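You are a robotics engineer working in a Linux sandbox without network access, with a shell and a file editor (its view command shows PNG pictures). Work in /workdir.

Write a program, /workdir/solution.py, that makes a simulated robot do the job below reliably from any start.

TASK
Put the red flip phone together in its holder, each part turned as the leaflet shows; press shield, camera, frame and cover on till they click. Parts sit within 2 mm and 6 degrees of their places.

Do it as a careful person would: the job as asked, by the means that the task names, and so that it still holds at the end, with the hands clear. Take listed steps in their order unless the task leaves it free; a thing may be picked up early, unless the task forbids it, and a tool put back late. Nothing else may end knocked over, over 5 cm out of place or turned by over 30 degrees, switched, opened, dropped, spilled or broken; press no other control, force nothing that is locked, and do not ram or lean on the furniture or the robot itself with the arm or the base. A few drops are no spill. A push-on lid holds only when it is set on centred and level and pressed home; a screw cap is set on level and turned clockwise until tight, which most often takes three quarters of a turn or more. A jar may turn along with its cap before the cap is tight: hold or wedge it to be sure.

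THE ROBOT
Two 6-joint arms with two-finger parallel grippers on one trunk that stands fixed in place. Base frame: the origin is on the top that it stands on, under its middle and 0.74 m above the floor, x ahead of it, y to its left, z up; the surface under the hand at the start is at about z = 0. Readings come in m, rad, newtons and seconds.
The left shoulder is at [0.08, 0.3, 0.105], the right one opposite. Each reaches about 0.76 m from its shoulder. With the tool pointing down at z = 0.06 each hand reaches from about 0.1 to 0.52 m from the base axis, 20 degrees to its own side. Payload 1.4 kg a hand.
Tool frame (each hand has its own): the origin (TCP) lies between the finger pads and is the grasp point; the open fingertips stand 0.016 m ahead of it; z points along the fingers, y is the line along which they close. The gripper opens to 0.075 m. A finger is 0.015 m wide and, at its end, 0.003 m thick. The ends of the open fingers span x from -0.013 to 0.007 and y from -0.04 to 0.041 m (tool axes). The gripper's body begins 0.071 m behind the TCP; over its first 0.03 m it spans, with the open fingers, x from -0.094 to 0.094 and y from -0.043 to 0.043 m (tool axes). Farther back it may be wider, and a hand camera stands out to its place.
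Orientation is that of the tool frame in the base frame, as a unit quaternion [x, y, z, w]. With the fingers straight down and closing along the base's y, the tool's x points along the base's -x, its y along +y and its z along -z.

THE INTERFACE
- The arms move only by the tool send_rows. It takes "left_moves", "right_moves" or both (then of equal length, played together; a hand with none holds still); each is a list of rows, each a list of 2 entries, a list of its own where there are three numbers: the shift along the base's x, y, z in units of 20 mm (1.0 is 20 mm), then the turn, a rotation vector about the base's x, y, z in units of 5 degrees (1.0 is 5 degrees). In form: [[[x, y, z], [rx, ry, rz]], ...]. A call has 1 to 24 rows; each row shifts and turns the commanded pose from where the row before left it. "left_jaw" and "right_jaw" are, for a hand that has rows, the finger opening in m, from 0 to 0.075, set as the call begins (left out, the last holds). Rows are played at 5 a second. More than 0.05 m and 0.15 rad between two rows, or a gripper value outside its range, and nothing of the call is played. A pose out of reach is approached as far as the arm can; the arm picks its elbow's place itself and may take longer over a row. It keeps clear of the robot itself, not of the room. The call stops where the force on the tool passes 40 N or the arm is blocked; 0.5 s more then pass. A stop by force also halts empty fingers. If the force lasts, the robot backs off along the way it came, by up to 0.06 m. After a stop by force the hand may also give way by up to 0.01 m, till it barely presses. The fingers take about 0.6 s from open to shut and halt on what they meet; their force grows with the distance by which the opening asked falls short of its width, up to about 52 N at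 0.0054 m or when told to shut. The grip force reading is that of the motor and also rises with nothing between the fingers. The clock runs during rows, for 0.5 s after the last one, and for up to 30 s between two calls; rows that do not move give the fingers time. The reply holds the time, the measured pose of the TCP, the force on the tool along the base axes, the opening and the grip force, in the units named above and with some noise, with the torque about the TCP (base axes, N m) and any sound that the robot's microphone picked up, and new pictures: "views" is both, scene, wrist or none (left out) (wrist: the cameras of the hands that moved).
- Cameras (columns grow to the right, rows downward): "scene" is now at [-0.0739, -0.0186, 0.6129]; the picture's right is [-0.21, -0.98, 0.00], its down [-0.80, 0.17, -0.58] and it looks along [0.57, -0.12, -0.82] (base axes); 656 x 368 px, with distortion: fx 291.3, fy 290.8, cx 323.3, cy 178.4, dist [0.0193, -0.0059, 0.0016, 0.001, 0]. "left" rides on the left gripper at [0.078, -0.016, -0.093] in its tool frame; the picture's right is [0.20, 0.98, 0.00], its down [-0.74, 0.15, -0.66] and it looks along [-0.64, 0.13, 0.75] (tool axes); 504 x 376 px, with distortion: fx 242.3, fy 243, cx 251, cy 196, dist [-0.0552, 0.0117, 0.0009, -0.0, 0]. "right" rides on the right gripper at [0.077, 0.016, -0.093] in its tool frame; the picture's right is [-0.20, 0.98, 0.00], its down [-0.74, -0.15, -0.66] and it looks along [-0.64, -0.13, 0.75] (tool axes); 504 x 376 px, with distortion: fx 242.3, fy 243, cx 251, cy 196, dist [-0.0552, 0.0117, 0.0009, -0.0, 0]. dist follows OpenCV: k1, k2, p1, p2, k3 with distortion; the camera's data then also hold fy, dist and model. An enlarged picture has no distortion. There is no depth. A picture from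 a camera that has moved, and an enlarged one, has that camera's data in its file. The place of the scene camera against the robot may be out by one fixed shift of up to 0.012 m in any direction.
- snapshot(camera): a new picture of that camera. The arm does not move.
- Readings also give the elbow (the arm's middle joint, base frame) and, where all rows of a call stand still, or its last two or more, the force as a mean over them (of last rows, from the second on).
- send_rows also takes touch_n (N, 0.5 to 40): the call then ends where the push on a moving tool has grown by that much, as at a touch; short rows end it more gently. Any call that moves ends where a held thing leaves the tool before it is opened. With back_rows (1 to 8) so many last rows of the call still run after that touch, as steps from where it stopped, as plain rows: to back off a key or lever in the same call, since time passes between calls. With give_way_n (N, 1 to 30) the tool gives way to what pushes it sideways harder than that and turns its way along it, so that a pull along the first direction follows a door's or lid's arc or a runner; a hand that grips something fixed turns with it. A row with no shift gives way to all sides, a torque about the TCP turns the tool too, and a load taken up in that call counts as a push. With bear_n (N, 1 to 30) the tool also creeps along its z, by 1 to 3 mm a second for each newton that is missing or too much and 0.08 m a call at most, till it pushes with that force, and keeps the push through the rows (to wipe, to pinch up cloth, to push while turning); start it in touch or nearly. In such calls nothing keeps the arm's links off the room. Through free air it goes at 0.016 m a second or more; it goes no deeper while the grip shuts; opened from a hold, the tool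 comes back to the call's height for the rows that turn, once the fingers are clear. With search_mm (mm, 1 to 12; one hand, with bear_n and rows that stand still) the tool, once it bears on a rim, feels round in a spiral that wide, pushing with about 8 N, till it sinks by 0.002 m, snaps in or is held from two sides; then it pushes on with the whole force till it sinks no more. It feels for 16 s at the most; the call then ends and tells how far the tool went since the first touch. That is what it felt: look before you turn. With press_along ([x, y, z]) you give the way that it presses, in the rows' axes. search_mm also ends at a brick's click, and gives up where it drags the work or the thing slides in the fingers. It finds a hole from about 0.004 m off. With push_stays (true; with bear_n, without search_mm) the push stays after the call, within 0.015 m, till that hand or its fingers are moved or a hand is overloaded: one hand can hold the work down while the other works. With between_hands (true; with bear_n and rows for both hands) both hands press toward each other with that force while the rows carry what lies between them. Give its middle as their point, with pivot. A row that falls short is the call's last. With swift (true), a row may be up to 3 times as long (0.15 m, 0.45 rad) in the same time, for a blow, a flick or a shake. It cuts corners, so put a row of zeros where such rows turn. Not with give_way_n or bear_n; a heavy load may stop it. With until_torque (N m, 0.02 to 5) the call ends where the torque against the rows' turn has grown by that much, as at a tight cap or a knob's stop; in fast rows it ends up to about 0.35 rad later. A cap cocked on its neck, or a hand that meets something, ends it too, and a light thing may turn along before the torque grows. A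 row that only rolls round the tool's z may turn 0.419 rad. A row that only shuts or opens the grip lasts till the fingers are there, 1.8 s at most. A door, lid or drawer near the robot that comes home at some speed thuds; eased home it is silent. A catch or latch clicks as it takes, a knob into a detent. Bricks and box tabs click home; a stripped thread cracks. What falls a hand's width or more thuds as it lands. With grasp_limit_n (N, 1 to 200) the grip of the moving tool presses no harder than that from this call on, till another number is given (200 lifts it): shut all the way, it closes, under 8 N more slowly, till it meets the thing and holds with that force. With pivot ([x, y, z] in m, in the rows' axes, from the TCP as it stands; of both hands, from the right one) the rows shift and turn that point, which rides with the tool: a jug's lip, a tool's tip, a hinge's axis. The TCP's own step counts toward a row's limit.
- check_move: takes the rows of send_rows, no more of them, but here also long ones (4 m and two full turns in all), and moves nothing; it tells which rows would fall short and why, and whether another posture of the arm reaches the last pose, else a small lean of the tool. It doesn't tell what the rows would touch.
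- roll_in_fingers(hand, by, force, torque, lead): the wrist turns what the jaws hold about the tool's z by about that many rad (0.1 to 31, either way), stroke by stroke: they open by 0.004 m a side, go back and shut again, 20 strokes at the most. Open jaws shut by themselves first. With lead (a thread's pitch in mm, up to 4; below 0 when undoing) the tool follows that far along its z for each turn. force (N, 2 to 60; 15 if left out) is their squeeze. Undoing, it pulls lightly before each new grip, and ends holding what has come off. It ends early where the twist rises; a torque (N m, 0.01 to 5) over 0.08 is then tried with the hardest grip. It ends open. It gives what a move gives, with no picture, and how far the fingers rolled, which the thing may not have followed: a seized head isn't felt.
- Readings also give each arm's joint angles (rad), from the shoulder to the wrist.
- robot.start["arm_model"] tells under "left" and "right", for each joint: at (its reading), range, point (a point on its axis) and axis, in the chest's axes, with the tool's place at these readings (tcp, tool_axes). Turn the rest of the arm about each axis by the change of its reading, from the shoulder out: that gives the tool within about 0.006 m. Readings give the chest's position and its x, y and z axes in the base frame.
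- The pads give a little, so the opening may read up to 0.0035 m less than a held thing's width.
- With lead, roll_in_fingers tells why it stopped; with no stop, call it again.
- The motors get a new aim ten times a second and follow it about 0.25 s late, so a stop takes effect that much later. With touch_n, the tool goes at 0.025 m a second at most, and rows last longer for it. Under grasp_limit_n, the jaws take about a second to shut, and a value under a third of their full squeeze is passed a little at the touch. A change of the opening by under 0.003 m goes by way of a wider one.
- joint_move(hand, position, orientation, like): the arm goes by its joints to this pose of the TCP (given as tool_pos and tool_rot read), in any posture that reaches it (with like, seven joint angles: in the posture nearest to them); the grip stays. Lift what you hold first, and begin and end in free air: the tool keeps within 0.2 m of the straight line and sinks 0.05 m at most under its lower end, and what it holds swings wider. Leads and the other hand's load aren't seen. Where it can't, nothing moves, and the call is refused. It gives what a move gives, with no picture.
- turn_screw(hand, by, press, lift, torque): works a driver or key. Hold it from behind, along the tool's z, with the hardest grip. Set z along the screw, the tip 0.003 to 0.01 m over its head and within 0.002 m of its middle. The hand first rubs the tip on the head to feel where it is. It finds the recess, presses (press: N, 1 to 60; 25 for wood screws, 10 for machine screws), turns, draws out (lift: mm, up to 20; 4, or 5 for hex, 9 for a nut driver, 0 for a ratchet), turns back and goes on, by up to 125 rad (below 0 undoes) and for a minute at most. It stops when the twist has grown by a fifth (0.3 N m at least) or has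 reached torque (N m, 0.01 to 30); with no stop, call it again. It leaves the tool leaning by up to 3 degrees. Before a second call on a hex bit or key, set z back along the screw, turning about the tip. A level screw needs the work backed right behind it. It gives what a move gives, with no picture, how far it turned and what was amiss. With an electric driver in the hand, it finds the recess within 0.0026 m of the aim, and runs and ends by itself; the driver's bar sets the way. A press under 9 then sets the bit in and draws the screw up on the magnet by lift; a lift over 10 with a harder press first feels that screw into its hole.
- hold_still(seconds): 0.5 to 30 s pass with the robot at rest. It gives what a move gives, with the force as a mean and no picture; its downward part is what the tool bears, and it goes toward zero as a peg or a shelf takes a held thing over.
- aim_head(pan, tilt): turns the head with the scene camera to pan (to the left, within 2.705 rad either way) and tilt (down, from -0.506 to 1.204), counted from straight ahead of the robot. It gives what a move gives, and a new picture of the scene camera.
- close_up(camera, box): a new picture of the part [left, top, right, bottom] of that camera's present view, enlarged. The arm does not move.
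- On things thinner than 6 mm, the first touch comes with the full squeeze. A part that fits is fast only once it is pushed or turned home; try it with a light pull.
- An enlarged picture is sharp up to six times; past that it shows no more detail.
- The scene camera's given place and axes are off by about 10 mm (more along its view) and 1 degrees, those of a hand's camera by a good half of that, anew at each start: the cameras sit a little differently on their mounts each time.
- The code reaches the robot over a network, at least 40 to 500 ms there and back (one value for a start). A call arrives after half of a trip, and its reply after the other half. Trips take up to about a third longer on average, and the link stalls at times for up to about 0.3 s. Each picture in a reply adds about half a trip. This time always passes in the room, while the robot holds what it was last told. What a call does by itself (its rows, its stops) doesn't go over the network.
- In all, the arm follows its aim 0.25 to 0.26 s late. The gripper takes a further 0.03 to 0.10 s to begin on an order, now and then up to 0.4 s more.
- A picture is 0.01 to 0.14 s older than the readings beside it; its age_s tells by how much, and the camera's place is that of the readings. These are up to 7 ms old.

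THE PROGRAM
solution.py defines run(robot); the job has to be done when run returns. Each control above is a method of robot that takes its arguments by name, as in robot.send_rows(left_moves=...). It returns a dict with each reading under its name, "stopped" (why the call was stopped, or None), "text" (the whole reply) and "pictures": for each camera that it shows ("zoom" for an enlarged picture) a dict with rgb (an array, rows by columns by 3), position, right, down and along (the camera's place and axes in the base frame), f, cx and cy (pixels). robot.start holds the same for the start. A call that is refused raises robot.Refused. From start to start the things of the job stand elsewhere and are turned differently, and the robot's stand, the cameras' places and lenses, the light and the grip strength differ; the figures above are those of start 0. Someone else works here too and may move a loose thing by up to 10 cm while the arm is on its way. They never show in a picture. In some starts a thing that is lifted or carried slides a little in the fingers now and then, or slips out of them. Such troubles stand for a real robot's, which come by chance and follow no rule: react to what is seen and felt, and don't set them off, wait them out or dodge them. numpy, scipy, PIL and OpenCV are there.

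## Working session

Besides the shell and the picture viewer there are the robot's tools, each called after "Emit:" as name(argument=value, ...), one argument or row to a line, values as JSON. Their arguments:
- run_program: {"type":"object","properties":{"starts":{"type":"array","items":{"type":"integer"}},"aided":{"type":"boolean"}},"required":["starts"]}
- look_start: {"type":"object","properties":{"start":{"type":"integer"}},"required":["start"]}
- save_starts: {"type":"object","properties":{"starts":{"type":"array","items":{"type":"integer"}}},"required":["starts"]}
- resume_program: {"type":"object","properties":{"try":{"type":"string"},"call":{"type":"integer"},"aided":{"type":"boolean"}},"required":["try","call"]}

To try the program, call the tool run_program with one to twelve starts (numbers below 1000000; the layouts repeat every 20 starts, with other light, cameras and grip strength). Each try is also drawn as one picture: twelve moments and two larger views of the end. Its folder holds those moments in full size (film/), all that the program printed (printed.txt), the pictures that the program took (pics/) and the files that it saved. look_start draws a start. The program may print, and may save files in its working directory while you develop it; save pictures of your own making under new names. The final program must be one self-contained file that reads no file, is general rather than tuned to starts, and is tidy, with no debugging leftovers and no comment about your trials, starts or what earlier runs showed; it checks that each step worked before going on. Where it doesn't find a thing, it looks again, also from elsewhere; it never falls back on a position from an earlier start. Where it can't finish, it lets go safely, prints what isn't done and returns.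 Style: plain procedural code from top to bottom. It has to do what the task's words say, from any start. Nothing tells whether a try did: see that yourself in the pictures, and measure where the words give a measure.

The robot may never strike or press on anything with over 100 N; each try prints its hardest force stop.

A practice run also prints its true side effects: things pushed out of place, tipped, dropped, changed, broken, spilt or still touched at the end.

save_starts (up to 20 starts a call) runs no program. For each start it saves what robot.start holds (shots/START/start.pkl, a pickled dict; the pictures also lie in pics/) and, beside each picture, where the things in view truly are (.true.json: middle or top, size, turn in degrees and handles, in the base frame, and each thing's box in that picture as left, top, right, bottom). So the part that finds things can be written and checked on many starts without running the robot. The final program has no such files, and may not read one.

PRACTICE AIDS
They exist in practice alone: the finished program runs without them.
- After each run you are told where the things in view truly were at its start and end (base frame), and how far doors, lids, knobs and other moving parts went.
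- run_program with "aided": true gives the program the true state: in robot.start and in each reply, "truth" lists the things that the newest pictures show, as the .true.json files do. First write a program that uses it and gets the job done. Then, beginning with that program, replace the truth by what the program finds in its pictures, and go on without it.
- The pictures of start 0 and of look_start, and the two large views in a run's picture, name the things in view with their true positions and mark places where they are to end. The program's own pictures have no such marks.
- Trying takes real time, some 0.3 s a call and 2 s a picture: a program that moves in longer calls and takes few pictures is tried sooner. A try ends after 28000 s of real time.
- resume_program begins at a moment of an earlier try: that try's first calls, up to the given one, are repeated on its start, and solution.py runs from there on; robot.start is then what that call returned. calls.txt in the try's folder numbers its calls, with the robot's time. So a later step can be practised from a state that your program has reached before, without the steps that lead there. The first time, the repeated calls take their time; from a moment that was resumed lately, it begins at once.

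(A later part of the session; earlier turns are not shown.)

View /workdir/tmp/a.png

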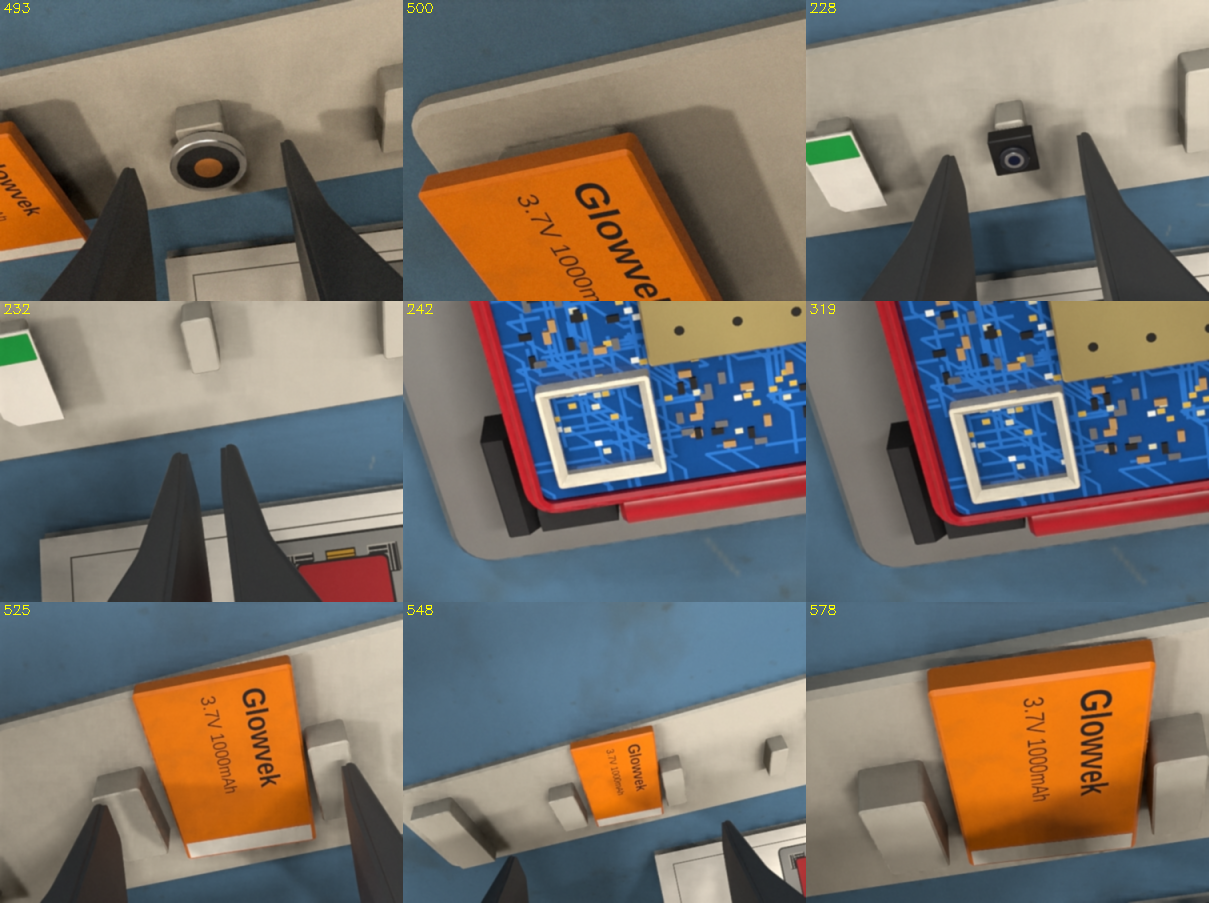

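```bash
cd /workdir && wc -l src/*.py && cat src/70_work.py
```

```text
   69 src/10_geom.py
   87 src/20_shapes.py
  132 src/30_models.py
  175 src/40_vision.py
  178 src/50_arm.py
  143 src/60_look.py
  669 src/70_work.py
 1453 total
# ---------------------------------------------------------------- the parts, in the leaflet's order
# base, seat: what a part sits on, and where. grip: x and z of the fingertips on it. squeeze: in N.
# Heights over the seat: rim, where the fingertips have to stop; lip, where the part lands if it is off.
# press: x of the place where it is pressed, for a part that clicks.

PARTS = {
    "housing": dict(base="holder", seat=pose(0, 0, 10), grip=(-3, 3), squeeze=25, rim=0, lip=2),
    "key mat": dict(base="housing", seat=pose(-14, 0, 7.5), grip=(-4, 0.8), squeeze=10, rim=8.2, lip=4),
    "board": dict(base="housing", seat=pose(0, 0, 11.5), grip=(-4, -1.3), squeeze=10, rim=1.5, lip=1.5),
    "shield": dict(base="board", seat=pose(22, 6, 1), grip=(-4.5, 1.3), squeeze=12, rim=0, lip=1.4, press=-1),
    "camera": dict(base="board", seat=pose(40, -13, 1.6), grip=(-4, 2.8), squeeze=12, rim=1.4, lip=1.4, press=-1),
    "sim": dict(base="board", seat=pose(-31, 0, 1), grip=(-4, -3), squeeze=5, rim=2.1, lip=2.1),
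    "frame": dict(base="housing", seat=pose(0, 0, 11.15), grip=(0, 2.5), squeeze=25, rim=0, lip=1.85, press=10),
    "ringer": dict(base="frame", seat=pose(35.05, 9.57, 5.1), grip=(-3.5, 2.1), squeeze=12, rim=3.9, lip=3.9),
    "battery": dict(base="frame", seat=pose(-20.15, 0, 2.3), grip=(-4, 2.8), squeeze=15, rim=6.6, lip=6.6),
    "cover": dict(base="frame", seat=pose(0, 0, 6.55), grip=(-4, 0.9), squeeze=15, rim=0, lip=2.4, press=0),
}
CARRY = 56  # height of the fingertips between places
STANCES = (270, 360), (200, 250), (120, 520)  # where the hands wait while the scene camera looks


def seat_of(job, name):
    """A part's place in the holder's axes."""
    return job["seated"][PARTS[name]["base"]] @ PARTS[name]["seat"]


def lodge(job, name, T):
    """Notes a part as seated at a pose in the holder's axes, as far as the play of its seat allows."""
    play = 0.15 if "press" in PARTS[name] else 0.6
    limit = play * np.array([1, 1, 0, 0, 0, 2.4 / SHAPES[name]["size"][0]])
    seat = seat_of(job, name)
    job["seated"][name] = seat @ from_twist(np.clip(to_twist(inv(seat) @ T), -limit, limit))


def latched(arm, name):
    return "press" in PARTS[name] and clicked(arm)


def forget_sounds(job):
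    for arm in job["arms"]:
        job["popped"] |= "pop" in arm["sounds"]
        arm["sounds"] = []


def at_height(T, height):
    return shifted(T, (0, 0, height - T[2, 3]))


def flat(T):
    return pose(*T[:3, 3], yaw_of(T))


def is_large(thing):
    """Whether one picture of the thing tells how far off it is and how it is tilted."""
    return max(thing["size"]) > 40


def yaw_play(name):
    """By how many degrees a fit may turn a part: the round ringer keeps whatever turn it has."""
    return 0.01 if name == "ringer" else 6


def turns_for(name, limit):
    return [0] if name == "ringer" else range(-limit, limit + 1, 3)


def gap(name, off):
    """By how much the worst corner of a part is off to a side, with the part's pose in the axes of its seat."""
    corners = SHAPES[name]["corners"][::2] * (name != "ringer")
    return np.abs(apply(off, corners) - corners)[:, :2].max()


# ---------------------------------------------------------------- choosing an arm


def grasp_of(name, lean, turn):
    """The hand's pose in a part's axes."""
    x, z = PARTS[name]["grip"]
    return pose(yaw=turn) @ pose(x, 0, z, 0, -lean)


def reaches(arm, hand):
    return arm["side"] * hand[1, 3] > -170 and all(joints_for(arm, at_height(hand, z))[1] > 7.5 for z in (5, 45))


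def choose_grasp(arms, name, places, turn=0):
    """The arm that holds a part most easily at all these poses, and its grasp; or None."""
    choices = []
    for arm in arms:
        for lean in range(4, 39, 2):
            grasp = grasp_of(name, lean, turn)
            if all(reaches(arm, flat(T) @ grasp) for T in places):
                choices.append((lean - arm["side"] * places[0][1, 3] / 15, arm, grasp))
                break
    return min(choices, key=lambda choice: choice[0])[1:] if choices else None


def plan_grasp(job, arms, name, T):
    """An arm and a grasp that take a part to its seat, else such as can at least move it; or None."""
    return (choose_grasp(arms, name, [T, job["holder"] @ seat_of(job, name)])
            or choose_grasp(arms, name, [T], 180) or choose_grasp(arms, name, [T]))


def park(arm, stance=STANCES[0]):
    if np.linalg.norm(step_between(arm["hand"], parking(arm, *stance))[:3]) > 20:
        rise(arm, CARRY)
        travel(arm, parking(arm, *stance))


def call_arm(job, arm):
    job["arm"] = arm
    for other in job["arms"]:
        if other is not arm:
            park(other)
    rise(arm, CARRY)


# ---------------------------------------------------------------- fetching a part


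def waiting(job, rest):
    """The parts that belong on a rest and are not yet in the phone, with their poses on it."""
    return {name: pose(0, y, REST_HEIGHT) for name, y in RESTS[rest].items() if name not in job["seated"]}


def spot_holder(job, view):
    """Seeks the empty holder in a survey. Its size there tells how far the scene camera's given place is off."""
    thing = SHAPES["holder"]
    yellow_block = dict(thing, edges=thing["edges"][thing["edges"][:, 6] == YELLOW[0]])
    _, T = max((spot(view, thing, height)[0] for height in (-20, 5, 30)), key=lambda hit: hit[0])
    T, share, _ = sight(view, thing, T, [-2, 0, 2])
    note("holder", share, T)
    if share > 0.55:
        T = search(view, yellow_block, flat(T), 3, [0, 180], 0.8)[0][1]
        ray = (T - view["camera"])[:3, 3]
        job["scene_shift"] = -ray * T[2, 3] / ray[2]
        job["holder"] = shifted(T, job["scene_shift"])


def look_around(job, stance):
    """Surveys the work place, and notes where the rests hold their parts."""
    for arm in job["arms"]:
        park(arm, stance)
    view = survey(job["robot"])
    if job["holder"] is None:
        spot_holder(job, view)
    job["survey"] = dict(view, camera=shifted(view["camera"], job["scene_shift"]))
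    for rest in RESTS:
        if waiting(job, rest):
            score, T = spot(job["survey"], laden(rest, waiting(job, rest)), 0)[0]
            note("rest", score, T)
            if score > 0.5:
                job["places"].update({name: T @ place for name, place in waiting(job, rest).items()})


def find_holder(job):
    """Finds the holder in a survey, and then with each hand's camera."""
    thing = SHAPES["holder"]
    for stance in STANCES:
        job["holder"] = None
        look_around(job, stance)
        if job["holder"] is None:
            continue
        for arm in job["arms"]:
            call_arm(job, arm)
            travel(arm, job["holder"] @ pose(10, 0, CARRY + 10))
            T, share, _ = sight(look(arm, thing, job["holder"], 45), thing, job["holder"], range(-8, 9, 2))
            note("holder " + arm["name"], share, T)
            if share > 0.5:
                arm["holder"] = level(arm, T)
        if all("holder" in arm for arm in job["arms"]):
            return
    raise Mishap("the holder is nowhere to be seen")


def leads(job, name):
    """Poses at which a part may lie: where it was last known to be, then where new surveys show its like."""
    last = job["places"].get(name)
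    if last is not None:
        yield last
    for stance in STANCES:
        look_around(job, stance)
        hits = spot(job["survey"], SHAPES[name], 6)
        for score, T in hits[:2]:
            note("lead", score, T)
            if score > max(0.5, hits[0][0] - 0.1):
                yield T if last is None else same_way(name, T, last)


def same_way(name, T, before):
    """Of the poses in which a symmetric part looks alike, the one that is turned least from before."""
    period = {"shield": 180, "camera": 90, "ringer": 1}.get(name, 360)
    return T @ pose(yaw=period * round(wrap(yaw_of(before) - yaw_of(T)) / period))


def on_its_rest(job, view, name, guess):
    """A part's pose, and the laden rest in the part's axes, if the view shows it lying there; else None.

    The rest is fitted with the part at its usual place and also without it, as the part may have been shifted.
    """
    found, best = None, 0
    for rest in RESTS:
        parts = waiting(job, rest)
        others = {other: T for other, T in parts.items() if other != name}
        for load in (parts, others) * (name in parts):
            place = sight(view, laden(rest, load, parts[name]), guess, range(-6, 7, 2))[0]
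            under = place @ inv(parts[name])
            outline_share = fit([view], SHAPES[rest], under, spread(0.1, 0.1, 0.1, 0.1), 0.7)[1]
            T, share, _ = track([view], SHAPES[name], place, spread(3, 0.003, 0.003, yaw_play(name)), turns_for(name, 12))
            note("on rest", share, inv(place) @ T, outline_share)
            if outline_share > 0.4 and share > 0.55 and share + outline_share > best + 0.07:
                found, best = (T, laden(rest, {**others, name: inv(under) @ T}, inv(under) @ T)), share + outline_share
    return found


def recognise(job, arm, name, guess):
    """Looks for a part under the hand. Gives its pose and the thing to steer by, or None."""
    thing = SHAPES[name]
    view = look(arm, thing, guess, 45)
    found = on_its_rest(job, view, name, guess)
    if found:
        return level(arm, found[0]), found[1]
    T, share, _ = sight(view, thing, guess, turns_for(name, 18 if is_large(thing) else 48))
    note("alone", share, T)
    if share > 0.4:
        T, share, _ = track([look(arm, thing, T, 9)], thing, T, spread(5, 5, 10, yaw_play(name)), turns_for(name, 3))
        note("closer", share, T)
    return (T, thing) if share > 0.55 else None


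def fetch(job, name):
    """Finds a part and picks it up. After a miss it takes hold lower and elsewhere, with another opening."""
    length, width, _ = SHAPES[name]["size"]
    aside = (0, 0, -0.38, 0.33, -0.2, 0.2, -0.38)[job["misses"] % 7] * length * is_large(SHAPES[name])
    lower = (0, 0.7, 1.4)[job["misses"] % 3]
    for guess in leads(job, name):
        plan = plan_grasp(job, job["arms"], name, guess)
        if plan:
            arm, grasp = plan
            call_arm(job, arm)
            travel(arm, at_height(flat(guess) @ grasp, CARRY), opening=75)
            seen = recognise(job, arm, name, guess)
            if seen:
                job["places"][name] = seen[0]
                better = choose_grasp([arm], name, [seen[0], job["holder"] @ seat_of(job, name)])
                if better and abs(yaw_of(grasp)) < 90:
                    grasp = better[1]
                note("grasp " + arm["name"], 0, grasp)
                send(arm, [STILL], width + ((18, 10) if is_large(seen[1]) else (10, 6))[job["misses"] % 2])
                job["misses"] += 1
                pick_up(job, arm, name, seen[1], pose(aside, 0, -lower) @ grasp)
                job["misses"] -= 1
                return
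    raise Mishap(f"the {name} is not to be found within reach")


def see_lying(arm, name, T, ground):
    """Measures a part anew that lies under the hand, together with its ground."""
    thing, alone = SHAPES[name], ground is SHAPES[name]
    view = look(arm, thing, T, 12 if alone or is_large(thing) else 30)
    T, share, _ = track([view], ground, T, spread(5, 5, 1, min(2, yaw_play(name)) if alone else 2))
    if share < 0.45:
        raise Mishap(f"the {name} is no longer where it was")
    return T if alone else level(arm, T)


def steer(job, arm, name, ground, goal, tolerance, bias):
    """Brings the hand to a pose in a lying part's axes, or as far down toward it as it gets."""
    for tries in range(14):
        T = job["places"][name]
        error = step_between(arm["hand"], within_reach(arm, T @ goal))
        note("pick", goal[2, 3], error, arm=arm)
        own = np.r_[error[:3] @ T[:3, :3], np.degrees(error[3:]) @ T[:3, :3]]
        if arm["push"] > TOUCH and tries > 0 and own[2] < -7:
            break
        if arm["push"] > TOUCH and tries > 1:
            own[2] = max(own[2], 0)
        if (np.abs(own) < np.multiply(tolerance, 1 + tries / 12)).all():
            return
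        correct(arm, error)
        job["places"][name] = shifted(see_lying(arm, name, shifted(T, -bias), ground), bias)
    raise Mishap(f"the fingers do not get round the {name}")


def pick_up(job, arm, name, ground, grasp):
    """Steers the open fingers down round a part, shuts them and lifts it.

    Beside a small part that lies alone they first feel for the ground. They sink by about 1 mm as they shut.
    Where they stand on something, they follow it down as they close in, since the part may lie on a slant.
    """
    _, width, height = SHAPES[name]["size"]
    bias = np.zeros(3)
    steer(job, arm, name, ground, pose(z=height + 7) @ grasp, [3, 2.5, 4, 2, 2, 3], bias)
    if not is_large(ground):
        steer(job, arm, name, ground, at_height(grasp, 2), [2.5, 2, 1.5, 2, 2, 3], bias)
        gone = bear_down(arm, TOUCH, 9)
        T = see_lying(arm, name, job["places"][name], ground)
        if arm["push"] >= TOUCH:
            bias = (along_sight(arm, T, arm["hand"][:3, 3], T[:3, 2]) - T)[:3, 3]
            bias *= np.linalg.norm(bias) < 5
        note("bias", gone, np.r_[bias, 0, 0, 0], arm=arm)
        settle(arm, upward(gone))
        job["places"][name] = shifted(see_lying(arm, name, T, ground), bias)
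    steer(job, arm, name, ground, pose(z=0.9) @ grasp, [1.5, 0.7 if name == "sim" else 1.2, 0.5, 0.7, 1, 1.5], bias)
    before = arm["hand"]  # note
    if arm["push"] > TOUCH and ground is SHAPES[name]:
        send(arm, [STILL] * 2, width + 3)
        bear_down(arm, TOUCH + 3, 5)
    send(arm, [STILL] * 5, width - 5, grasp_limit_n=PARTS[name]["squeeze"])
    held = inv(arm["hand"]) @ job["places"][name]
    note("shut", arm["opening"], inv(held), step_between(before, arm["hand"])[2], arm=arm)
    if not holds(arm, name):
        raise Mishap(f"the fingers have not shut on the {name}")
    job["held"], job["offers"] = shifted(held, (0, -held[1, 3], 0)), 0
    forget_sounds(job)
    rise(arm, CARRY)
    see_held(job, arm, name)


def holds(arm, name):
    return -3.5 < arm["opening"] - SHAPES[name]["size"][1] < 1.5


def see_held(job, arm, name):
    """Measures how the part sits in the hand. It may have slid or swung in the fingers.

    The phone's edges mislead a free fit of a small part, so over the phone it may only slide along the fingers.
    """
    thing, guess = SHAPES[name], arm["hand"] @ job["held"]
    guided = job["offers"] > 0 and not is_large(thing)
    free = spread(2, 3, 6, yaw_play(name))
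    for margin, swings, deviation, enough in ((7, [0], spread(0.1, 3, 0.5, 0.1) if guided else free, 0.55),
                                              (22, [0, -15, 15, -30, 30], free, 0.45)):
        if not holds(arm, name):
            break
        view = look(arm, thing, guess, margin)
< truncated lines 346-351 >
...f share > enough:
            job["held"] = inv(arm["hand"]) @ T
            return
    raise Mishap(f"the {name} is not in the hand as it was")


def free_places(job, name):
    """Places on the bare mat for a part, the best first: roomy, and near to where it came from."""
    view, origin = job["survey"], job["places"][name]
    grid = np.stack(np.broadcast_arrays(np.arange(60, 520, 4)[:, None], np.arange(-480, 480, 4), 0), -1)
    top = sample(cv2.GaussianBlur(view["image"], (0, 0), 2), pixels(view, apply(inv(view["camera"]), grid)))
    blueness = (top[..., 2] - top[..., 0]) / top.sum(2).clip(1)
    bare = blueness > np.percentile(blueness, [25, 85]).mean()
    shown = search(view, SHAPES[name], at_height(origin, 0), 30, [-4, 0, 4], 1.5)[0][1]
    bare |= (np.abs(apply(inv(shown), grid)[..., :2]) < np.array(SHAPES[name]["size"][:2]) / 2 + 14).all(2)
    room = 4 * cv2.distanceTransform(cv2.medianBlur(np.pad(bare, 3).astype(np.uint8), 5), cv2.DIST_L2, 5)[3:-3, 3:-3]
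    merit = np.minimum(room, 85) - 0.05 * np.linalg.norm(grid - shown[:3, 3], axis=2)
    for centre, radius in [(arm["points"][0], 195) for arm in job["arms"]] + [(place, 50) for place in job["shunned"]]:
        merit[np.linalg.norm((grid - centre)[..., :2], axis=2) < radius] = -np.inf
    best = np.argsort(-merit[::4, ::4].ravel())[:150]
    return grid[::4, ::4].reshape(-1, 3)[best] + origin[:3, 3] - shown[:3, 3]


def put_down(job, arm, name):
    """Lays the held part on the mat, turned so that it can be taken from there to its seat."""
    for place in free_places(job, name):
        for yaw in sorted(range(-150, 151, 15), key=abs):
            T = pose(*place, yaw)
            if reaches(arm, T @ inv(job["held"])) and all(
                    choose_grasp(job["arms"], name, [T @ pose(yaw=play)]) for play in (-12, 12)):
                note("put down", 0, T)
                job["shunned"].append(place)
                travel(arm, at_height(T @ inv(job["held"]), CARRY), pace=GENTLE)
                settle(arm, step_between(arm["hand"], at_height(T, 10) @ inv(job["held"])))
                bear_down(arm, TOUCH + 2, 28)
                let_go(job, arm, name)
                job["shunned"].pop()
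                return
    raise Mishap(f"there is no room to put the {name} down")


def let_go(job, arm, name):
    if not latched(arm, name):
        ease_off(arm)
    job["places"][name], job["held"] = flat(arm["hand"] @ job["held"]), None
    send(arm, [STILL] * 3, SHAPES[name]["size"][1] + 6)
    rise(arm, CARRY)


# ---------------------------------------------------------------- fitting a part


def assembly(job, name, off):
    """The holder with the parts seated so far. A part that lies loose in it, off its seat, only hides what is under it."""
    parts = [(SHAPES[other], T) for other, T in job["seated"].items() if other != "holder"]
    if off is not None:
        size = np.add(SHAPES[name]["size"], [2, 2, 1])
        parts.append((make_thing(size, [np.zeros((0, 11))], [box(0, 0, *size)]), seat_of(job, name) @ off))
    return piled(SHAPES["holder"], parts)


def see_phone(job, arm, name, off=None):
    """Measures the holder against the hand and the seated parts against the holder. Gives the pose of a part's seat.

    That part is in the hand, or lies at a pose off its seat.
    """
    rigid, results = assembly(job, name, off), []
    loose = dict(rigid, play=[0.3] + [0.08] * (len(job["seated"]) - 1))
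    for margin in (10, 30):
        view = look(arm, SHAPES["holder"], arm["holder"], margin)
        if off is None:
            view = without(view, SHAPES[name], arm["hand"] @ job["held"])
        if results:
            T = sight(view, rigid, arm["holder"], range(-8, 9, 2))[0]
        else:
            T = track([view], rigid, arm["holder"], spread(5, 5, 1, 2))[0]
        results.append(fit([view], loose, T, spread(5, 5, 1, 2), 1.4))
        if results[-1][1] > 0.55:
            break
    T, share, slides = max(results, key=lambda result: result[1])
    if share < 0.4:
        raise Mishap("the holder is not in sight")
    slides = [pose(x, y, 0, np.degrees(turn)) for x, y, turn in slides]
    arm["holder"] = level(arm, T) @ slides[0]
    for other, slide in zip(PARTS, slides[1:]):
        lodge(job, other, inv(slides[0]) @ slide @ job["seated"][other])
    return arm["holder"] @ seat_of(job, name)


def set_in(job, arm, name):
    """Carries the held part over its seat, lowers it again and again till it has landed true, and lets go."""
    part = PARTS[name]
    travel(arm, at_height(arm["holder"] @ seat_of(job, name) @ inv(job["held"]), CARRY), pace=GENTLE)
    home = 0.4 if "press" in part else part["lip"] - 1.1
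    landings = pushes = 0
    for tries in range(32):
        see_held(job, arm, name)
        seat = see_phone(job, arm, name)
        off = inv(seat) @ arm["hand"] @ job["held"]
        tips = apply(inv(job["held"]), [[x, y * arm["opening"] / 2, 0] for x in (0, 14) for y in (-1, 1)])
        lowest = max(part["rim"] - tips[:, 2].min(), 0)
        height, error = off[2, 3], gap(name, off)
        note("set", lowest, off, error, arm=arm)
        sunk = height < part["lip"] - 1.1 and error < 1.2
        true = lowest - 2.3 < height < max(lowest, part["lip"]) + 0.8 and error < 0.3 + 0.025 * landings
        may_sink = lowest < part["lip"] - 1.2 and pushes < 3
        if latched(arm, name) or (height < home and error < 1.2) or ((true or sunk) and not may_sink):
            return let_go(job, arm, name)
        if may_sink and (sunk or height < part["lip"] + 1.5 and error < 0.55):
            gone = bear_down(arm, 15, 9) if "press" in part else bear_down(arm, TOUCH, 4)
            pushes += 1
            off = inv(see_phone(job, arm, name)) @ arm["hand"] @ job["held"]
            note("pushed", gone, off, gap(name, off), arm=arm)
            if latched(arm, name) or off[2, 3] < home and gap(name, off) < 1.2:
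                return let_go(job, arm, name)
            settle(arm, upward(gone))
            continue
        aim = inv(seat) @ within_reach(arm, seat @ inv(job["held"])) @ job["held"]
        aim[:3, 3] = 0
        near = tries > 0 and error < 3 and tilt_of(inv(aim) @ off) < 1.5 + 0.2 * tries and height < 18
        landings += near
        correct(arm, step_between(arm["hand"], seat @ at_height(aim, lowest - 1.2 if near else 13) @ inv(job["held"])))
    raise Mishap(f"the {name} does not come to its seat")


def inspect(job, arm, name):
    """Looks at a part in the phone from two sides. Gives its pose in the axes of its seat, or None."""
    thing, views = SHAPES[name], []
    for yaw in (-60, 0):
        travel(arm, at_height(arm["holder"] @ seat_of(job, name) @ pose(yaw=arm["side"] * yaw), CARRY), opening=75)
        seat = see_phone(job, arm, name, np.eye(4))
        view = look(arm, thing, seat, 12)
        holder = fit([view], assembly(job, name, np.eye(4)), arm["holder"], spread(0.2, 0.2, 0.05, 0.05), 1)[0]
        views.append(dict(view, camera=inv(holder @ seat_of(job, name)) @ view["camera"]))
    off, share, _ = track(views, thing, np.eye(4), spread(5, 5, 8, yaw_play(name)), turns_for(name, 12))
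    note("result", share, off, gap(name, off))
    return off if share > 0.45 else None


def touch_down(job, arm, name, off, x, opening=1):
    """Brings the fingertips to just over a part in the phone, at this x on it."""
    point = apply(off, [x, 0, SHAPES[name]["size"][2]])
    seat = arm["holder"] @ seat_of(job, name)
    send(arm, [STILL] * 2, opening)
    height, tolerance = 9, 2.5 if is_large(SHAPES[name]) else 1.2
    for tries in range(12):
        goal = shifted(within_reach(arm, seat @ pose(*point + [0, 0, 25], 0, -15)), (0, 0, height - 25))
        error = step_between(arm["hand"], goal)
        note("touch", height, error, arm=arm)
        aside = np.abs(error[:2]).max()
        if height < 9 and aside < tolerance + 0.1 * tries and (error[2] > -2.5 or arm["push"] > TOUCH):
            return
        if height == 9 and aside < 3 and error[2] > -6:
            height, error = 1.5, error + upward(-7.5)
        correct(arm, error)
        seat = see_phone(job, arm, name, off)
    raise Mishap(f"the fingertips do not get onto the {name}")


def nudge(job, arm, name, off, lead):
    """Slides a part that has caught on a rim toward its seat, with a light touch on its worse end.

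    The soft arm has to be led by some mm more than the part is to move. The frame is touched astride its window.
    """
    ends = np.array([[-0.2, 0, 0], [0.2, 0, 0]]) * SHAPES[name]["size"][0] * is_large(SHAPES[name])
    ways = ends - apply(off, ends)
    worse = np.argmax(np.abs(ways[:, 1]))
    touch_down(job, arm, name, off, ends[worse, 0], 39 if name == "frame" else 1)
    way = ways[worse, :2] + lead * np.clip(2 * ways[worse, :2], -1, 1)
    note("nudge", 0, np.r_[way, 0, 0, 0, 0], arm=arm)
    before = arm["hand"]  # note
    send(arm, [STILL] * 4 + straight(np.r_[arm["holder"][:3, :2] @ way, 0, 0, 0], 1.5), bear_n=3, press_along=[0, 0, -1])
    note("slid", 0, step_between(before, arm["hand"]), arm=arm)
    rise(arm, CARRY)


def press(job, arm, name, off):
    """Presses a part till it clicks; a long one on after that, so that it is down at both ends."""
    touch_down(job, arm, name, off, PARTS[name]["press"])
    bear_down(arm, 10 if clicked(arm) else 20, 28)
    if is_large(SHAPES[name]):
        bear_down(arm, 24, 24)
    note("press", clicked(arm), inv(arm["holder"] @ seat_of(job, name)) @ arm["hand"], arm=arm)
    rise(arm, CARRY + 10)


def bed_in(job, arm, name):
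    """Gets a part that lies in the phone fully into its seat. Tells whether that could be done.

    A click may go unheard, so a part also counts as latched if it stays down after a full press.
    The camera would latch askew as well, so it is never slid, and is pressed only if it lies square.
    """
    part, thing = PARTS[name], SHAPES[name]
    nudges, pressed = 0, False
    for tries in range(10):
        off = inspect(job, arm, name)
        if off is None:
            break
        job["places"][name] = arm["holder"] @ seat_of(job, name) @ off
        highest = apply(off, thing["corners"][::2])[:, 2].max()
        near = gap(name, off) < (2.5 if is_large(thing) else 1.6)
        down = near and -1.2 < highest < np.clip(0.6 * part["lip"], 1.1, 1.7) + 0.08 * min(tries, 5)
        if "press" in part:
            down &= off[2, 3] < 0.6 + 0.25 * clicked(arm) and (pressed or clicked(arm) and not is_large(thing))
        if down:
            lodge(job, name, seat_of(job, name) @ off)
            return True
        pressed = "press" in part and near and not pressed
        if name == "camera":
            pressed = pressed and abs(yaw_of(off)) < 3.3 or near and (clicked(arm) or off[2, 3] < 0.5)
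        if pressed:
            press(job, arm, name, off)
        elif name != "camera" and gap(name, off) < 7 and nudges < 4:
            nudge(job, arm, name, off, 6 + 2.5 * nudges)
            nudges += 1
        else:
            break
    return False


def press_again(job, arm, name):
    """After a pop, presses the latched parts anew that lie open beside or under the part just fitted."""
    for other, part in PARTS.items():
        if other == name:
            break
        if "press" in part and name != "cover" and PARTS[name]["base"] in (other, part["base"]):
            forget_sounds(job)
            press(job, arm, other, np.eye(4))
    forget_sounds(job)
    job["popped"] = False


# ---------------------------------------------------------------- the job


def advance(job, name):
    """Takes the next step with a part, going by where it is now."""
    arm, held = job["arm"], job["held"]
    seat = job["holder"] @ seat_of(job, name)
    if name in job["seated"]:
        press_again(job, arm, name)
    elif held is None:
        at_seat = name in job["places"] and np.linalg.norm((job["places"][name] - seat)[:2, 3]) < 45
        if not (at_seat and bed_in(job, arm, name)):
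            fetch(job, name)
    elif abs(yaw_of(held)) < 90 and job["offers"] < 3:
        job["offers"] += 1
        set_in(job, arm, name)
    else:
        put_down(job, arm, name)


def recover(job, name):
    """After a mishap: notes whether the part is still held, and gets the hand clear."""
    arm = job["arm"]
    send(arm, [STILL] * 2)
    if job["held"] is not None and not holds(arm, name):
        job["places"][name], job["held"] = at_height(flat(arm["hand"] @ job["held"]), 10), None
    if job["held"] is None and arm["opening"] > 3:
        send(arm, [STILL] * 2, max(arm["opening"], SHAPES[name]["size"][1]) + 6)
    rise(arm, CARRY)


def fit_part(job, name):
    job["misses"], upset = 0, False
    for _ in range(24):
        try:
            (recover if upset else advance)(job, name)
            upset = False
        except (Mishap, job["robot"].Refused) as trouble:
            print(f"{name}: {trouble}")
            upset = not upset
        if name in job["seated"] and not upset:
            forget_sounds(job)
            if not job["popped"]:
                return
    raise Mishap(f"the {name} could not be fitted")


def make_job(robot):
    """What is known of the work.

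    places: where loose parts lie. seated: poses in the holder's axes. held: the held part's pose in the hand's axes.
    misses: failed grasps at the present part. offers: tries to set it in since it was grasped.
    """
    arms = [make_arm(robot, name) for name in ("left", "right")]
    return {"robot": robot, "arms": arms, "arm": arms[0], "places": {}, "seated": {"holder": np.eye(4)}, "held": None,
            "holder": None, "scene_shift": np.zeros(3), "misses": 0, "offers": 0, "shunned": [], "popped": False}


def prepare(job):
    for _ in range(3):
        try:
            for arm in job["arms"]:
                find_fingertips(arm)
            return find_holder(job)
        except (Mishap, job["robot"].Refused) as trouble:
            print(trouble)
    raise Mishap("the work place could not be made out")


def clear_hands(job, name):
    """Lays down what is still held, and takes both hands out of the way."""
    for attempt in range(4):
        try:
            if job["held"] is not None and attempt < 2:
                put_down(job, job["arm"], name)
            elif job["held"] is not None:
                bear_down(job["arm"], TOUCH + 2, 70)
                let_go(job, job["arm"], name)
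            for arm in job["arms"]:
                park(arm)
            return
        except (Mishap, job["robot"].Refused) as trouble:
            print(trouble)


def run(robot):
    job, name = make_job(robot), None
    try:
        prepare(job)
        for name in PARTS:
            fit_part(job, name)
    except (Mishap, robot.Refused) as trouble:
        print(trouble)
    clear_hands(job, name)
    undone = [name for name in PARTS if name not in job["seated"]]
    print("Not fitted: " + ", ".join(undone) if undone else "The phone is put together.")
```

```bash
cd /workdir && sed -n 340,356p src/70_work.py; cat src/50_arm.py src/60_look.py
```

```text
            T = along_sight(arm, T, guess[:3, 3], arm["hand"][:3, 0])
        note("raw", share, inv(T) @ arm["hand"], arm["opening"])
        if share > enough:
            job["held"] = inv(arm["hand"]) @ T
            return
    raise Mishap(f"the {name} is not in the hand as it was")


def free_places(job, name):
    """Places on the bare mat for a part, the best first: roomy, and near to where it came from."""
    view, origin = job["survey"], job["places"][name]
    grid = np.stack(np.broadcast_arrays(np.arange(60, 520, 4)[:, None], np.arange(-480, 480, 4), 0), -1)
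    top = sample(cv2.GaussianBlur(view["image"], (0, 0), 2), pixels(view, apply(inv(view["camera"]), grid)))
    blueness = (top[..., 2] - top[..., 0]) / top.sum(2).clip(1)
    bare = blueness > np.percentile(blueness, [25, 85]).mean()
    shown = search(view, SHAPES[name], at_height(origin, 0), 30, [-4, 0, 4], 1.5)[0][1]
    bare |= (np.abs(apply(inv(shown), grid)[..., :2]) < np.array(SHAPES[name]["size"][:2]) / 2 + 14).all(2)
# ---------------------------------------------------------------- moving an arm
# Hand axes: origin between the fingertips' corners on the camera's side, x away from the camera,
# y along the jaws, z up the fingers.

TIPS = pose(2, 0, 16, pitch=180)
JOINTS = [0, 1, 3, 4, 5, 6]
STILL = np.zeros(6)
BRISK, GENTLE = 0.09, 0.05  # rad a row for the fastest joint
TOUCH = 6  # an upward force over this many N is more than the joints' friction
WRIST = 3  # this joint's command runs far ahead of its reading, so it cannot use all its range


class Mishap(Exception):
    """A step has not worked and has to be begun anew."""


def make_arm(robot, name):
    model = robot.start["arm_model"][name]
    chest = np.array(robot.start["chest position"])
    tool = pose(*1000 * (chest + model["tcp"]))
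    tool[:3, :3] = Rotation.from_matrix(np.transpose(model["tool_axes"])).as_matrix()
    axes = np.array(model["axis"])[JOINTS]
    arm = {"robot": robot, "name": name, "side": 1 if name == "left" else -1, "lens": robot.start["pictures"][name],
           "points": 1000 * (chest + np.array(model["point"])[JOINTS]), "at": np.array(model["at"])[JOINTS],
           "axes": axes / np.linalg.norm(axes, axis=1, keepdims=True), "range": np.array(model["range"])[JOINTS],
           "home": tool @ TIPS, "skew": np.eye(3), "sounds": []}
    arm["range"][WRIST] *= 0.93
    take_readings(arm, robot.start)
    arm["eye"] = inv(arm["hand"]) @ as_view(arm["lens"])["camera"]
    return arm


def take_readings(arm, reply):
    """The hand's pose is the one read, turned by the skew that the pictures have shown."""
    name = arm["name"]
    tool = pose(*1000 * np.array(reply[name + "_tool_pos"]))
    tool[:3, :3] = Rotation.from_quat(reply[name + "_tool_rot"]).as_matrix()
    arm["hand"] = turned(tool @ TIPS, arm["skew"])
    arm["opening"] = 1000 * reply[name + "_grip_width"]
    arm["push"] = reply[name + "_ft_force"][2]


def forward(arm, angles):
    """The hand's pose at these joint angles, and its slopes by them."""
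    T, points, axes = np.eye(4), [], []
    for point, axis, angle in zip(arm["points"], arm["axes"], angles - arm["at"]):
        points.append(apply(T, point))
        axes.append(T[:3, :3] @ axis)
        joint = from_twist(np.r_[0, 0, 0, axis * angle])
        joint[:3, 3] = point - apply(joint, point)
        T = T @ joint
    T = turned(T @ arm["home"], arm["skew"])
    return T, np.c_[np.cross(axes, T[:3, 3] - points), axes].T


def bearing(arm, T):
    x, y = T[:2, 3] - arm["points"][0, :2]
    return np.degrees(np.arctan2(y, x))


def joints_for(arm, goal):
    """Joint angles for a hand pose, and by how many degrees they keep clear of their limits."""
    swing = bearing(arm, goal)
    angles = np.radians([-arm["side"] * swing, 25, 80, 70, 90, -arm["side"] * wrap(swing - yaw_of(goal))])
    for _ in range(30):
        T, slopes = forward(arm, angles)
        change = np.linalg.lstsq(slopes, step_between(T, goal), rcond=None)[0]
        angles = angles + change / max(1.0, np.abs(change).max() / 0.4)
        if np.abs(change).max() < 1e-4:
            return angles, np.degrees(np.minimum(angles - arm["range"][:, 0], arm["range"][:, 1] - angles).min())
    return angles, -90.0


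def within_reach(arm, goal):
    """The pose with the fingers leaned outward just enough for the wrist."""
    across = pose(yaw=bearing(arm, goal))[:3, 1]
    for lean in range(50):
        leaned = turned(goal, Rotation.from_rotvec(-np.radians(lean) * across).as_matrix())
        if joints_for(arm, leaned)[1] > 3:
            return leaned
    raise Mishap("a place is out of reach")


def send(arm, steps, opening=None, **options):
    """Plays steps of the fingertips (shift and rotation vector, base axes), one a row."""
    rows, hand = [], arm["hand"]
    for step in steps:
        after = shifted(turned(hand, Rotation.from_rotvec(step[3:]).as_matrix()), step[:3])
        row = step_between(*[turned(T, arm["skew"].T) @ inv(TIPS) for T in (hand, after)])
        rows.append([(row[:3] / 20).round(6).tolist(), (np.degrees(row[3:]) / 5).round(6).tolist()])
        hand = after
    if opening is not None:
        options[arm["name"] + "_jaw"] = float(np.clip(opening, 0, 75)) / 1000
    for first in range(0, len(rows), 24):
        reply = arm["robot"].send_rows(**{arm["name"] + "_moves": rows[first:first + 24]}, **options)
        take_readings(arm, reply)
        arm["sounds"] += re.findall("snap|click|pop", reply.get("heard") or "")
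        if "out of reach" in reply["text"]:
            arm["range"][WRIST, 1] = max(arm["range"][WRIST, 1] - 0.03, 1.3)
            raise Mishap("the arm fell short")
        if reply["stopped"]:
            raise Mishap(reply["stopped"])


def clicked(arm):
    """Whether more latches were heard to take than to pop open."""
    return len(arm["sounds"]) > 2 * arm["sounds"].count("pop")


def straight(step, pace=20):
    """A step cut into rows of at most so many mm."""
    count = int(max(np.linalg.norm(step[:3]) / pace, np.linalg.norm(step[3:]) / 0.1)) + 1
    return [np.asarray(step, float) / count] * count


def upward(height):
    return np.array([0, 0, height, 0, 0, 0], float)


def travel(arm, goal, pace=BRISK, **options):
    """Swings the hand to a pose in free air, turning the wrist the way its range allows."""
    goal = within_reach(arm, goal)
    for _ in range(3):
        start, end = joints_for(arm, arm["hand"])[0], joints_for(arm, goal)[0]
        path = [forward(arm, angles)[0] for angles in np.linspace(start, end, int(np.abs(end - start).max() / pace) + 2)]
        for T, height in zip(path, np.linspace(arm["hand"][2, 3], goal[2, 3], len(path))):
            T[2, 3] = height
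        send(arm, [row for A, B in zip(path, path[1:]) for row in straight(step_between(A, B), 45)] + [STILL], **options)
        left = step_between(arm["hand"], goal)
        if np.linalg.norm(left[:3]) < 12 and np.linalg.norm(left[3:]) < 0.1:
            return
    raise Mishap("the arm did not get to its goal")


def settle(arm, step):
    """Makes a step by way of a point 14 mm over its end, so that every joint's slack lies the same way."""
    rock = np.r_[0, 0, 0, apply(pose(yaw=bearing(arm, arm["hand"])), [0.035, 0, -0.03])]
    lift = np.clip(step[2] + 14, 0, 11)
    send(arm, [upward(lift), *straight(step + upward(14 - lift) + rock), STILL, -rock, STILL,
               *map(upward, (-6, -3.5, -1.5, -1, -1, -1))])


def correct(arm, error):
    """Makes good an error; a small one only in part, as some of it is chance. In touch it pushes no harder."""
    size = np.abs(np.r_[error[:3], 2 * np.degrees(error[3:])])
    step = error * np.interp(size, [2, 6], [0.45, 1])
    if arm["push"] > TOUCH:
        step[2] = max(step[2], (arm["push"] - TOUCH) / 3)
    settle(arm, step)


def rise(arm, height):
    """Lifts the fingertips to a height, gently at first, and leans them if the wrist needs it."""
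    way = height - arm["hand"][2, 3]
    if way > 3:
        rest = step_between(arm["hand"], within_reach(arm, shifted(arm["hand"], (0, 0, way + 3)))) - upward(min(way, 10))
        send(arm, straight(upward(min(way, 10)), 4) + straight(rest, 12) + [STILL])


def bear_down(arm, force, depth):
    """Goes down, by so many mm at most, till the hand pushes with this force or something clicks.

    Gives how far it went.
    """
    gone, sounds = 0.0, len(arm["sounds"])
    while gone < depth and arm["push"] < force and len(arm["sounds"]) == sounds:
        way = np.clip((force - arm["push"]) / 4, 1.2, 4)
        send(arm, straight(upward(-way), 1.5) + [STILL])
        gone += way
    return gone


def ease_off(arm):
    for _ in range(8):
        if arm["push"] > TOUCH:
            send(arm, straight(upward(1 + (arm["push"] - TOUCH) / 2), 1.5))


# ---------------------------------------------------------------- looking


def close_up(robot, camera, lens, directions):
    """An enlarged view that takes in these directions (x/z and y/z in the camera's axes)."""
    square = np.minimum(np.sum(directions ** 2, 1, keepdims=True), 2)
    uv = lens["f"] * directions * (1 + lens["dist"][0] * square + lens["dist"][1] * square ** 2)
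    size = np.array(lens["rgb"].shape[1::-1])
    low = np.clip(uv.min(0) + [lens["cx"], lens["cy"]], 0, size - 40)
    high = np.clip(uv.max(0) + [lens["cx"], lens["cy"]], low + 40, size)
    return as_view(robot.close_up(camera=camera, box=[int(v) for v in (*low, *high)])["pictures"]["zoom"])


def photograph(arm, points, margin):
    """A hand camera's view of these points and of a margin round them."""
    camera = arm["hand"] @ arm["eye"]
    points = apply(inv(camera), points)
    points = np.vstack([points + [x, y, 0] for x in (-margin, margin) for y in (-margin, margin)])
    view = close_up(arm["robot"], arm["name"], arm["lens"], points[:, :2] / np.maximum(points[:, 2:], 1))
    return dict(view, camera=camera)


def look(arm, thing, guess, margin):
    """A hand camera's view of a thing, with the fingers masked."""
    view = photograph(arm, apply(guess, thing["corners"]), margin)
    for side in (1, -1):
        for sections in zip(FINGER, FINGER[1:]):
            hull = [[x, side * (arm["opening"] / 2 + y), z]
                    for z, x0, x1, thickness in sections for x in (x0, x1) for y in (0.5, thickness)]
            hide(view, apply(inv(arm["eye"]), hull), 0.3)
    return view


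def level(arm, T):
    """Takes a thing just seen as level, which corrects the hand's skew. Gives the thing's new pose."""
    righting = Rotation.from_rotvec(np.cross(T[:3, 2], [0, 0, 1])).as_matrix()
    relative = inv(arm["hand"]) @ T
    arm["skew"], arm["hand"] = righting @ arm["skew"], turned(arm["hand"], righting)
    return arm["hand"] @ relative


def along_sight(arm, T, point, normal):
    """A pose slid along the hand camera's line of sight into a plane. A small thing's size hardly tells its distance."""
    ray = T[:3, 3] - (arm["hand"] @ arm["eye"])[:3, 3]
    return shifted(T, ray * ((point - T[:3, 3]) @ normal) / (ray @ normal))


def parking(arm, x=270, y=360, yaw=0):
    return pose(x, arm["side"] * y, 115, arm["side"] * yaw)


def see_fingertips(arm, guess, reach):
    """Seeks both open fingertips within so many mm of a guess. Gives their pose and the share of edges that agree."""
    edges = mirrored(moved(fingertip_shape(), pose(y=37.5)), 1)
    views, hits, results = [], [], []
    for side in (1, -1):
        tip = make_thing((0, 0, 0), [moved(edges[side * edges[:, 1] > 0], pose(y=-37.5 * side))])
        views.append(photograph(arm, [apply(guess, [0, 37.5 * side, 0])], reach + 6))
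        hits.append([T[:3, 3] for _, T in search(views[-1], tip, guess @ pose(y=37.5 * side), reach, [0], 0.25, 4)])
    eye = views[0]["camera"][:3, 3]
    for a in hits[0]:
        for b in hits[1]:
            shift = eye + ((a + b) / 2 - eye) * 75 / np.linalg.norm(a - b) - guess[:3, 3]
            results.append(fit(views, make_thing((0, 0, 0), [edges]), shifted(guess, shift), spread(3, 3, 0.05, 1), 1)[:2])
    return max(results, key=lambda result: result[1])


def find_fingertips(arm):
    """Measures where the camera truly sits against the open fingertips.

    What lies behind them can mislead, so they are looked at in several places, till three results agree.
    """
    nominal, found = pose(-0.8, 0, 1.7, pitch=-35) @ pose(yaw=180), np.zeros((0, 6))
    for x, y, yaw in ((300, 300, -40), (250, 300, -80), (220, 250, -50), (300, 300, -100), (350, 250, -60),
                      (300, 200, 0), (220, 200, 40), (240, 150, -20), (200, 400, -60)):
        travel(arm, parking(arm, x, y, yaw), opening=75)
        T, _ = see_fingertips(arm, arm["hand"] @ nominal @ pose(3), 24)
        T, share = see_fingertips(arm, T, 8)
        note("tips", share, inv(arm["hand"] @ nominal) @ T)
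        if share > 0.65:
            found = np.vstack([found, to_twist(inv(arm["hand"] @ nominal) @ T)])
            for result in found:
                alike = found[np.linalg.norm((found - result)[:, :3], axis=1) < 0.35]
                if len(alike) >= 3:
                    arm["eye"] = nominal @ inv(nominal @ from_twist(np.median(alike, 0))) @ arm["eye"]
                    return
    raise Mishap(f"the {arm['name']} camera does not find its fingertips")


def survey(robot):
    """One sharp view of the whole work place, stitched from enlarged pictures of the scene camera."""
    lens = robot.aim_head(pan=0.0, tilt=1.0)["pictures"]["scene"]
    whole = dict(as_view(lens), image=np.zeros((720, 1900, 3), np.float32), hidden=np.zeros((720, 1900), np.uint8),
                 f=1100.0, centre=np.array([950.0, 290.0]))
    for left in (0, 633, 1266):
        for top in (0, 358):
            corners = np.array([[left + u, top + v] for u in (-3, 637) for v in (-3, 365)])
            tile = close_up(robot, "scene", lens, (corners - whole["centre"]) / whole["f"])
            scale = whole["f"] / tile["f"]
            warp = np.c_[scale * np.eye(2), whole["centre"] - scale * tile["centre"]]
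            cv2.warpAffine(tile["image"], warp, (1900, 720), whole["image"], cv2.INTER_LINEAR, cv2.BORDER_TRANSPARENT)
    return whole


def spot(view, thing, height):
    """The likeliest (score, pose) pairs for a thing in the survey, the best first."""
    longest = max(thing["size"])
    cell = np.clip(longest / 45, 0.9, 3)
    turns = np.arange(0, 360, np.clip(round(300 / longest), 2, 10))
    found = [hit for y in (-375, -225, -75, 75, 225, 375)
             for hit in search(view, thing, pose(300, y, height), (240, 78), turns, cell)]
    closer = [turn + half for turn in (-3, -1.5, 0, 1.5, 3) for half in (0, 180)]
    return sorted((search(view, thing, T, 6, closer, max(cell / 2, 0.7))[0] for _, T in found), key=lambda hit: -hit[0])


def laden(rest, parts, origin=np.eye(4)):
    """A rest with parts at their poses on it as one thing, with its axes at a pose on the rest."""
    thing = piled(SHAPES[rest], [(SHAPES[name], T) for name, T in parts.items()])
    return dict(thing, edges=moved(thing["edges"], inv(origin)), boxes=thing["boxes"] - np.tile(origin[:3, 3], 2))


def without(view, thing, T):
    """The view with a thing at pose T masked."""
    view = dict(view, hidden=view["hidden"].copy())
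    hide(view, apply(inv(view["camera"]) @ T, thing["corners"]), 0.6)
    return view


def sight(view, thing, guess, turns):
    """Fits a thing whose pose is only roughly known."""
    cell = np.clip(max(thing["size"]) / 60, 0.6, 1.8)
    hits = [search(view, thing, shifted(guess, (0, 0, z)), 45, turns, cell)[0] for z in (-21, -14, -7, 0, 7, 14)]
    return max((fit([view], thing, T, spread(10, 10, 4, 5), 3.5 * cell) for _, T in hits), key=lambda result: result[1])


def track(views, thing, guess, deviation, turns=(-2, 0, 2)):
    """Fits a thing whose pose is known to a few mm."""
    cell = np.clip(max(thing["size"]) / 80, 0.4, 1.2)
    found = search(views[-1], thing, guess, 10, turns, cell)[0][1]
    results = [fit(views, thing, T, deviation, reach * cell) for T, reach in ((guess, 2), (found, 2), (found, 5))]
    return results[np.argmax([result[1] for result in results] + np.array([0.04, 0, 0]))]
```

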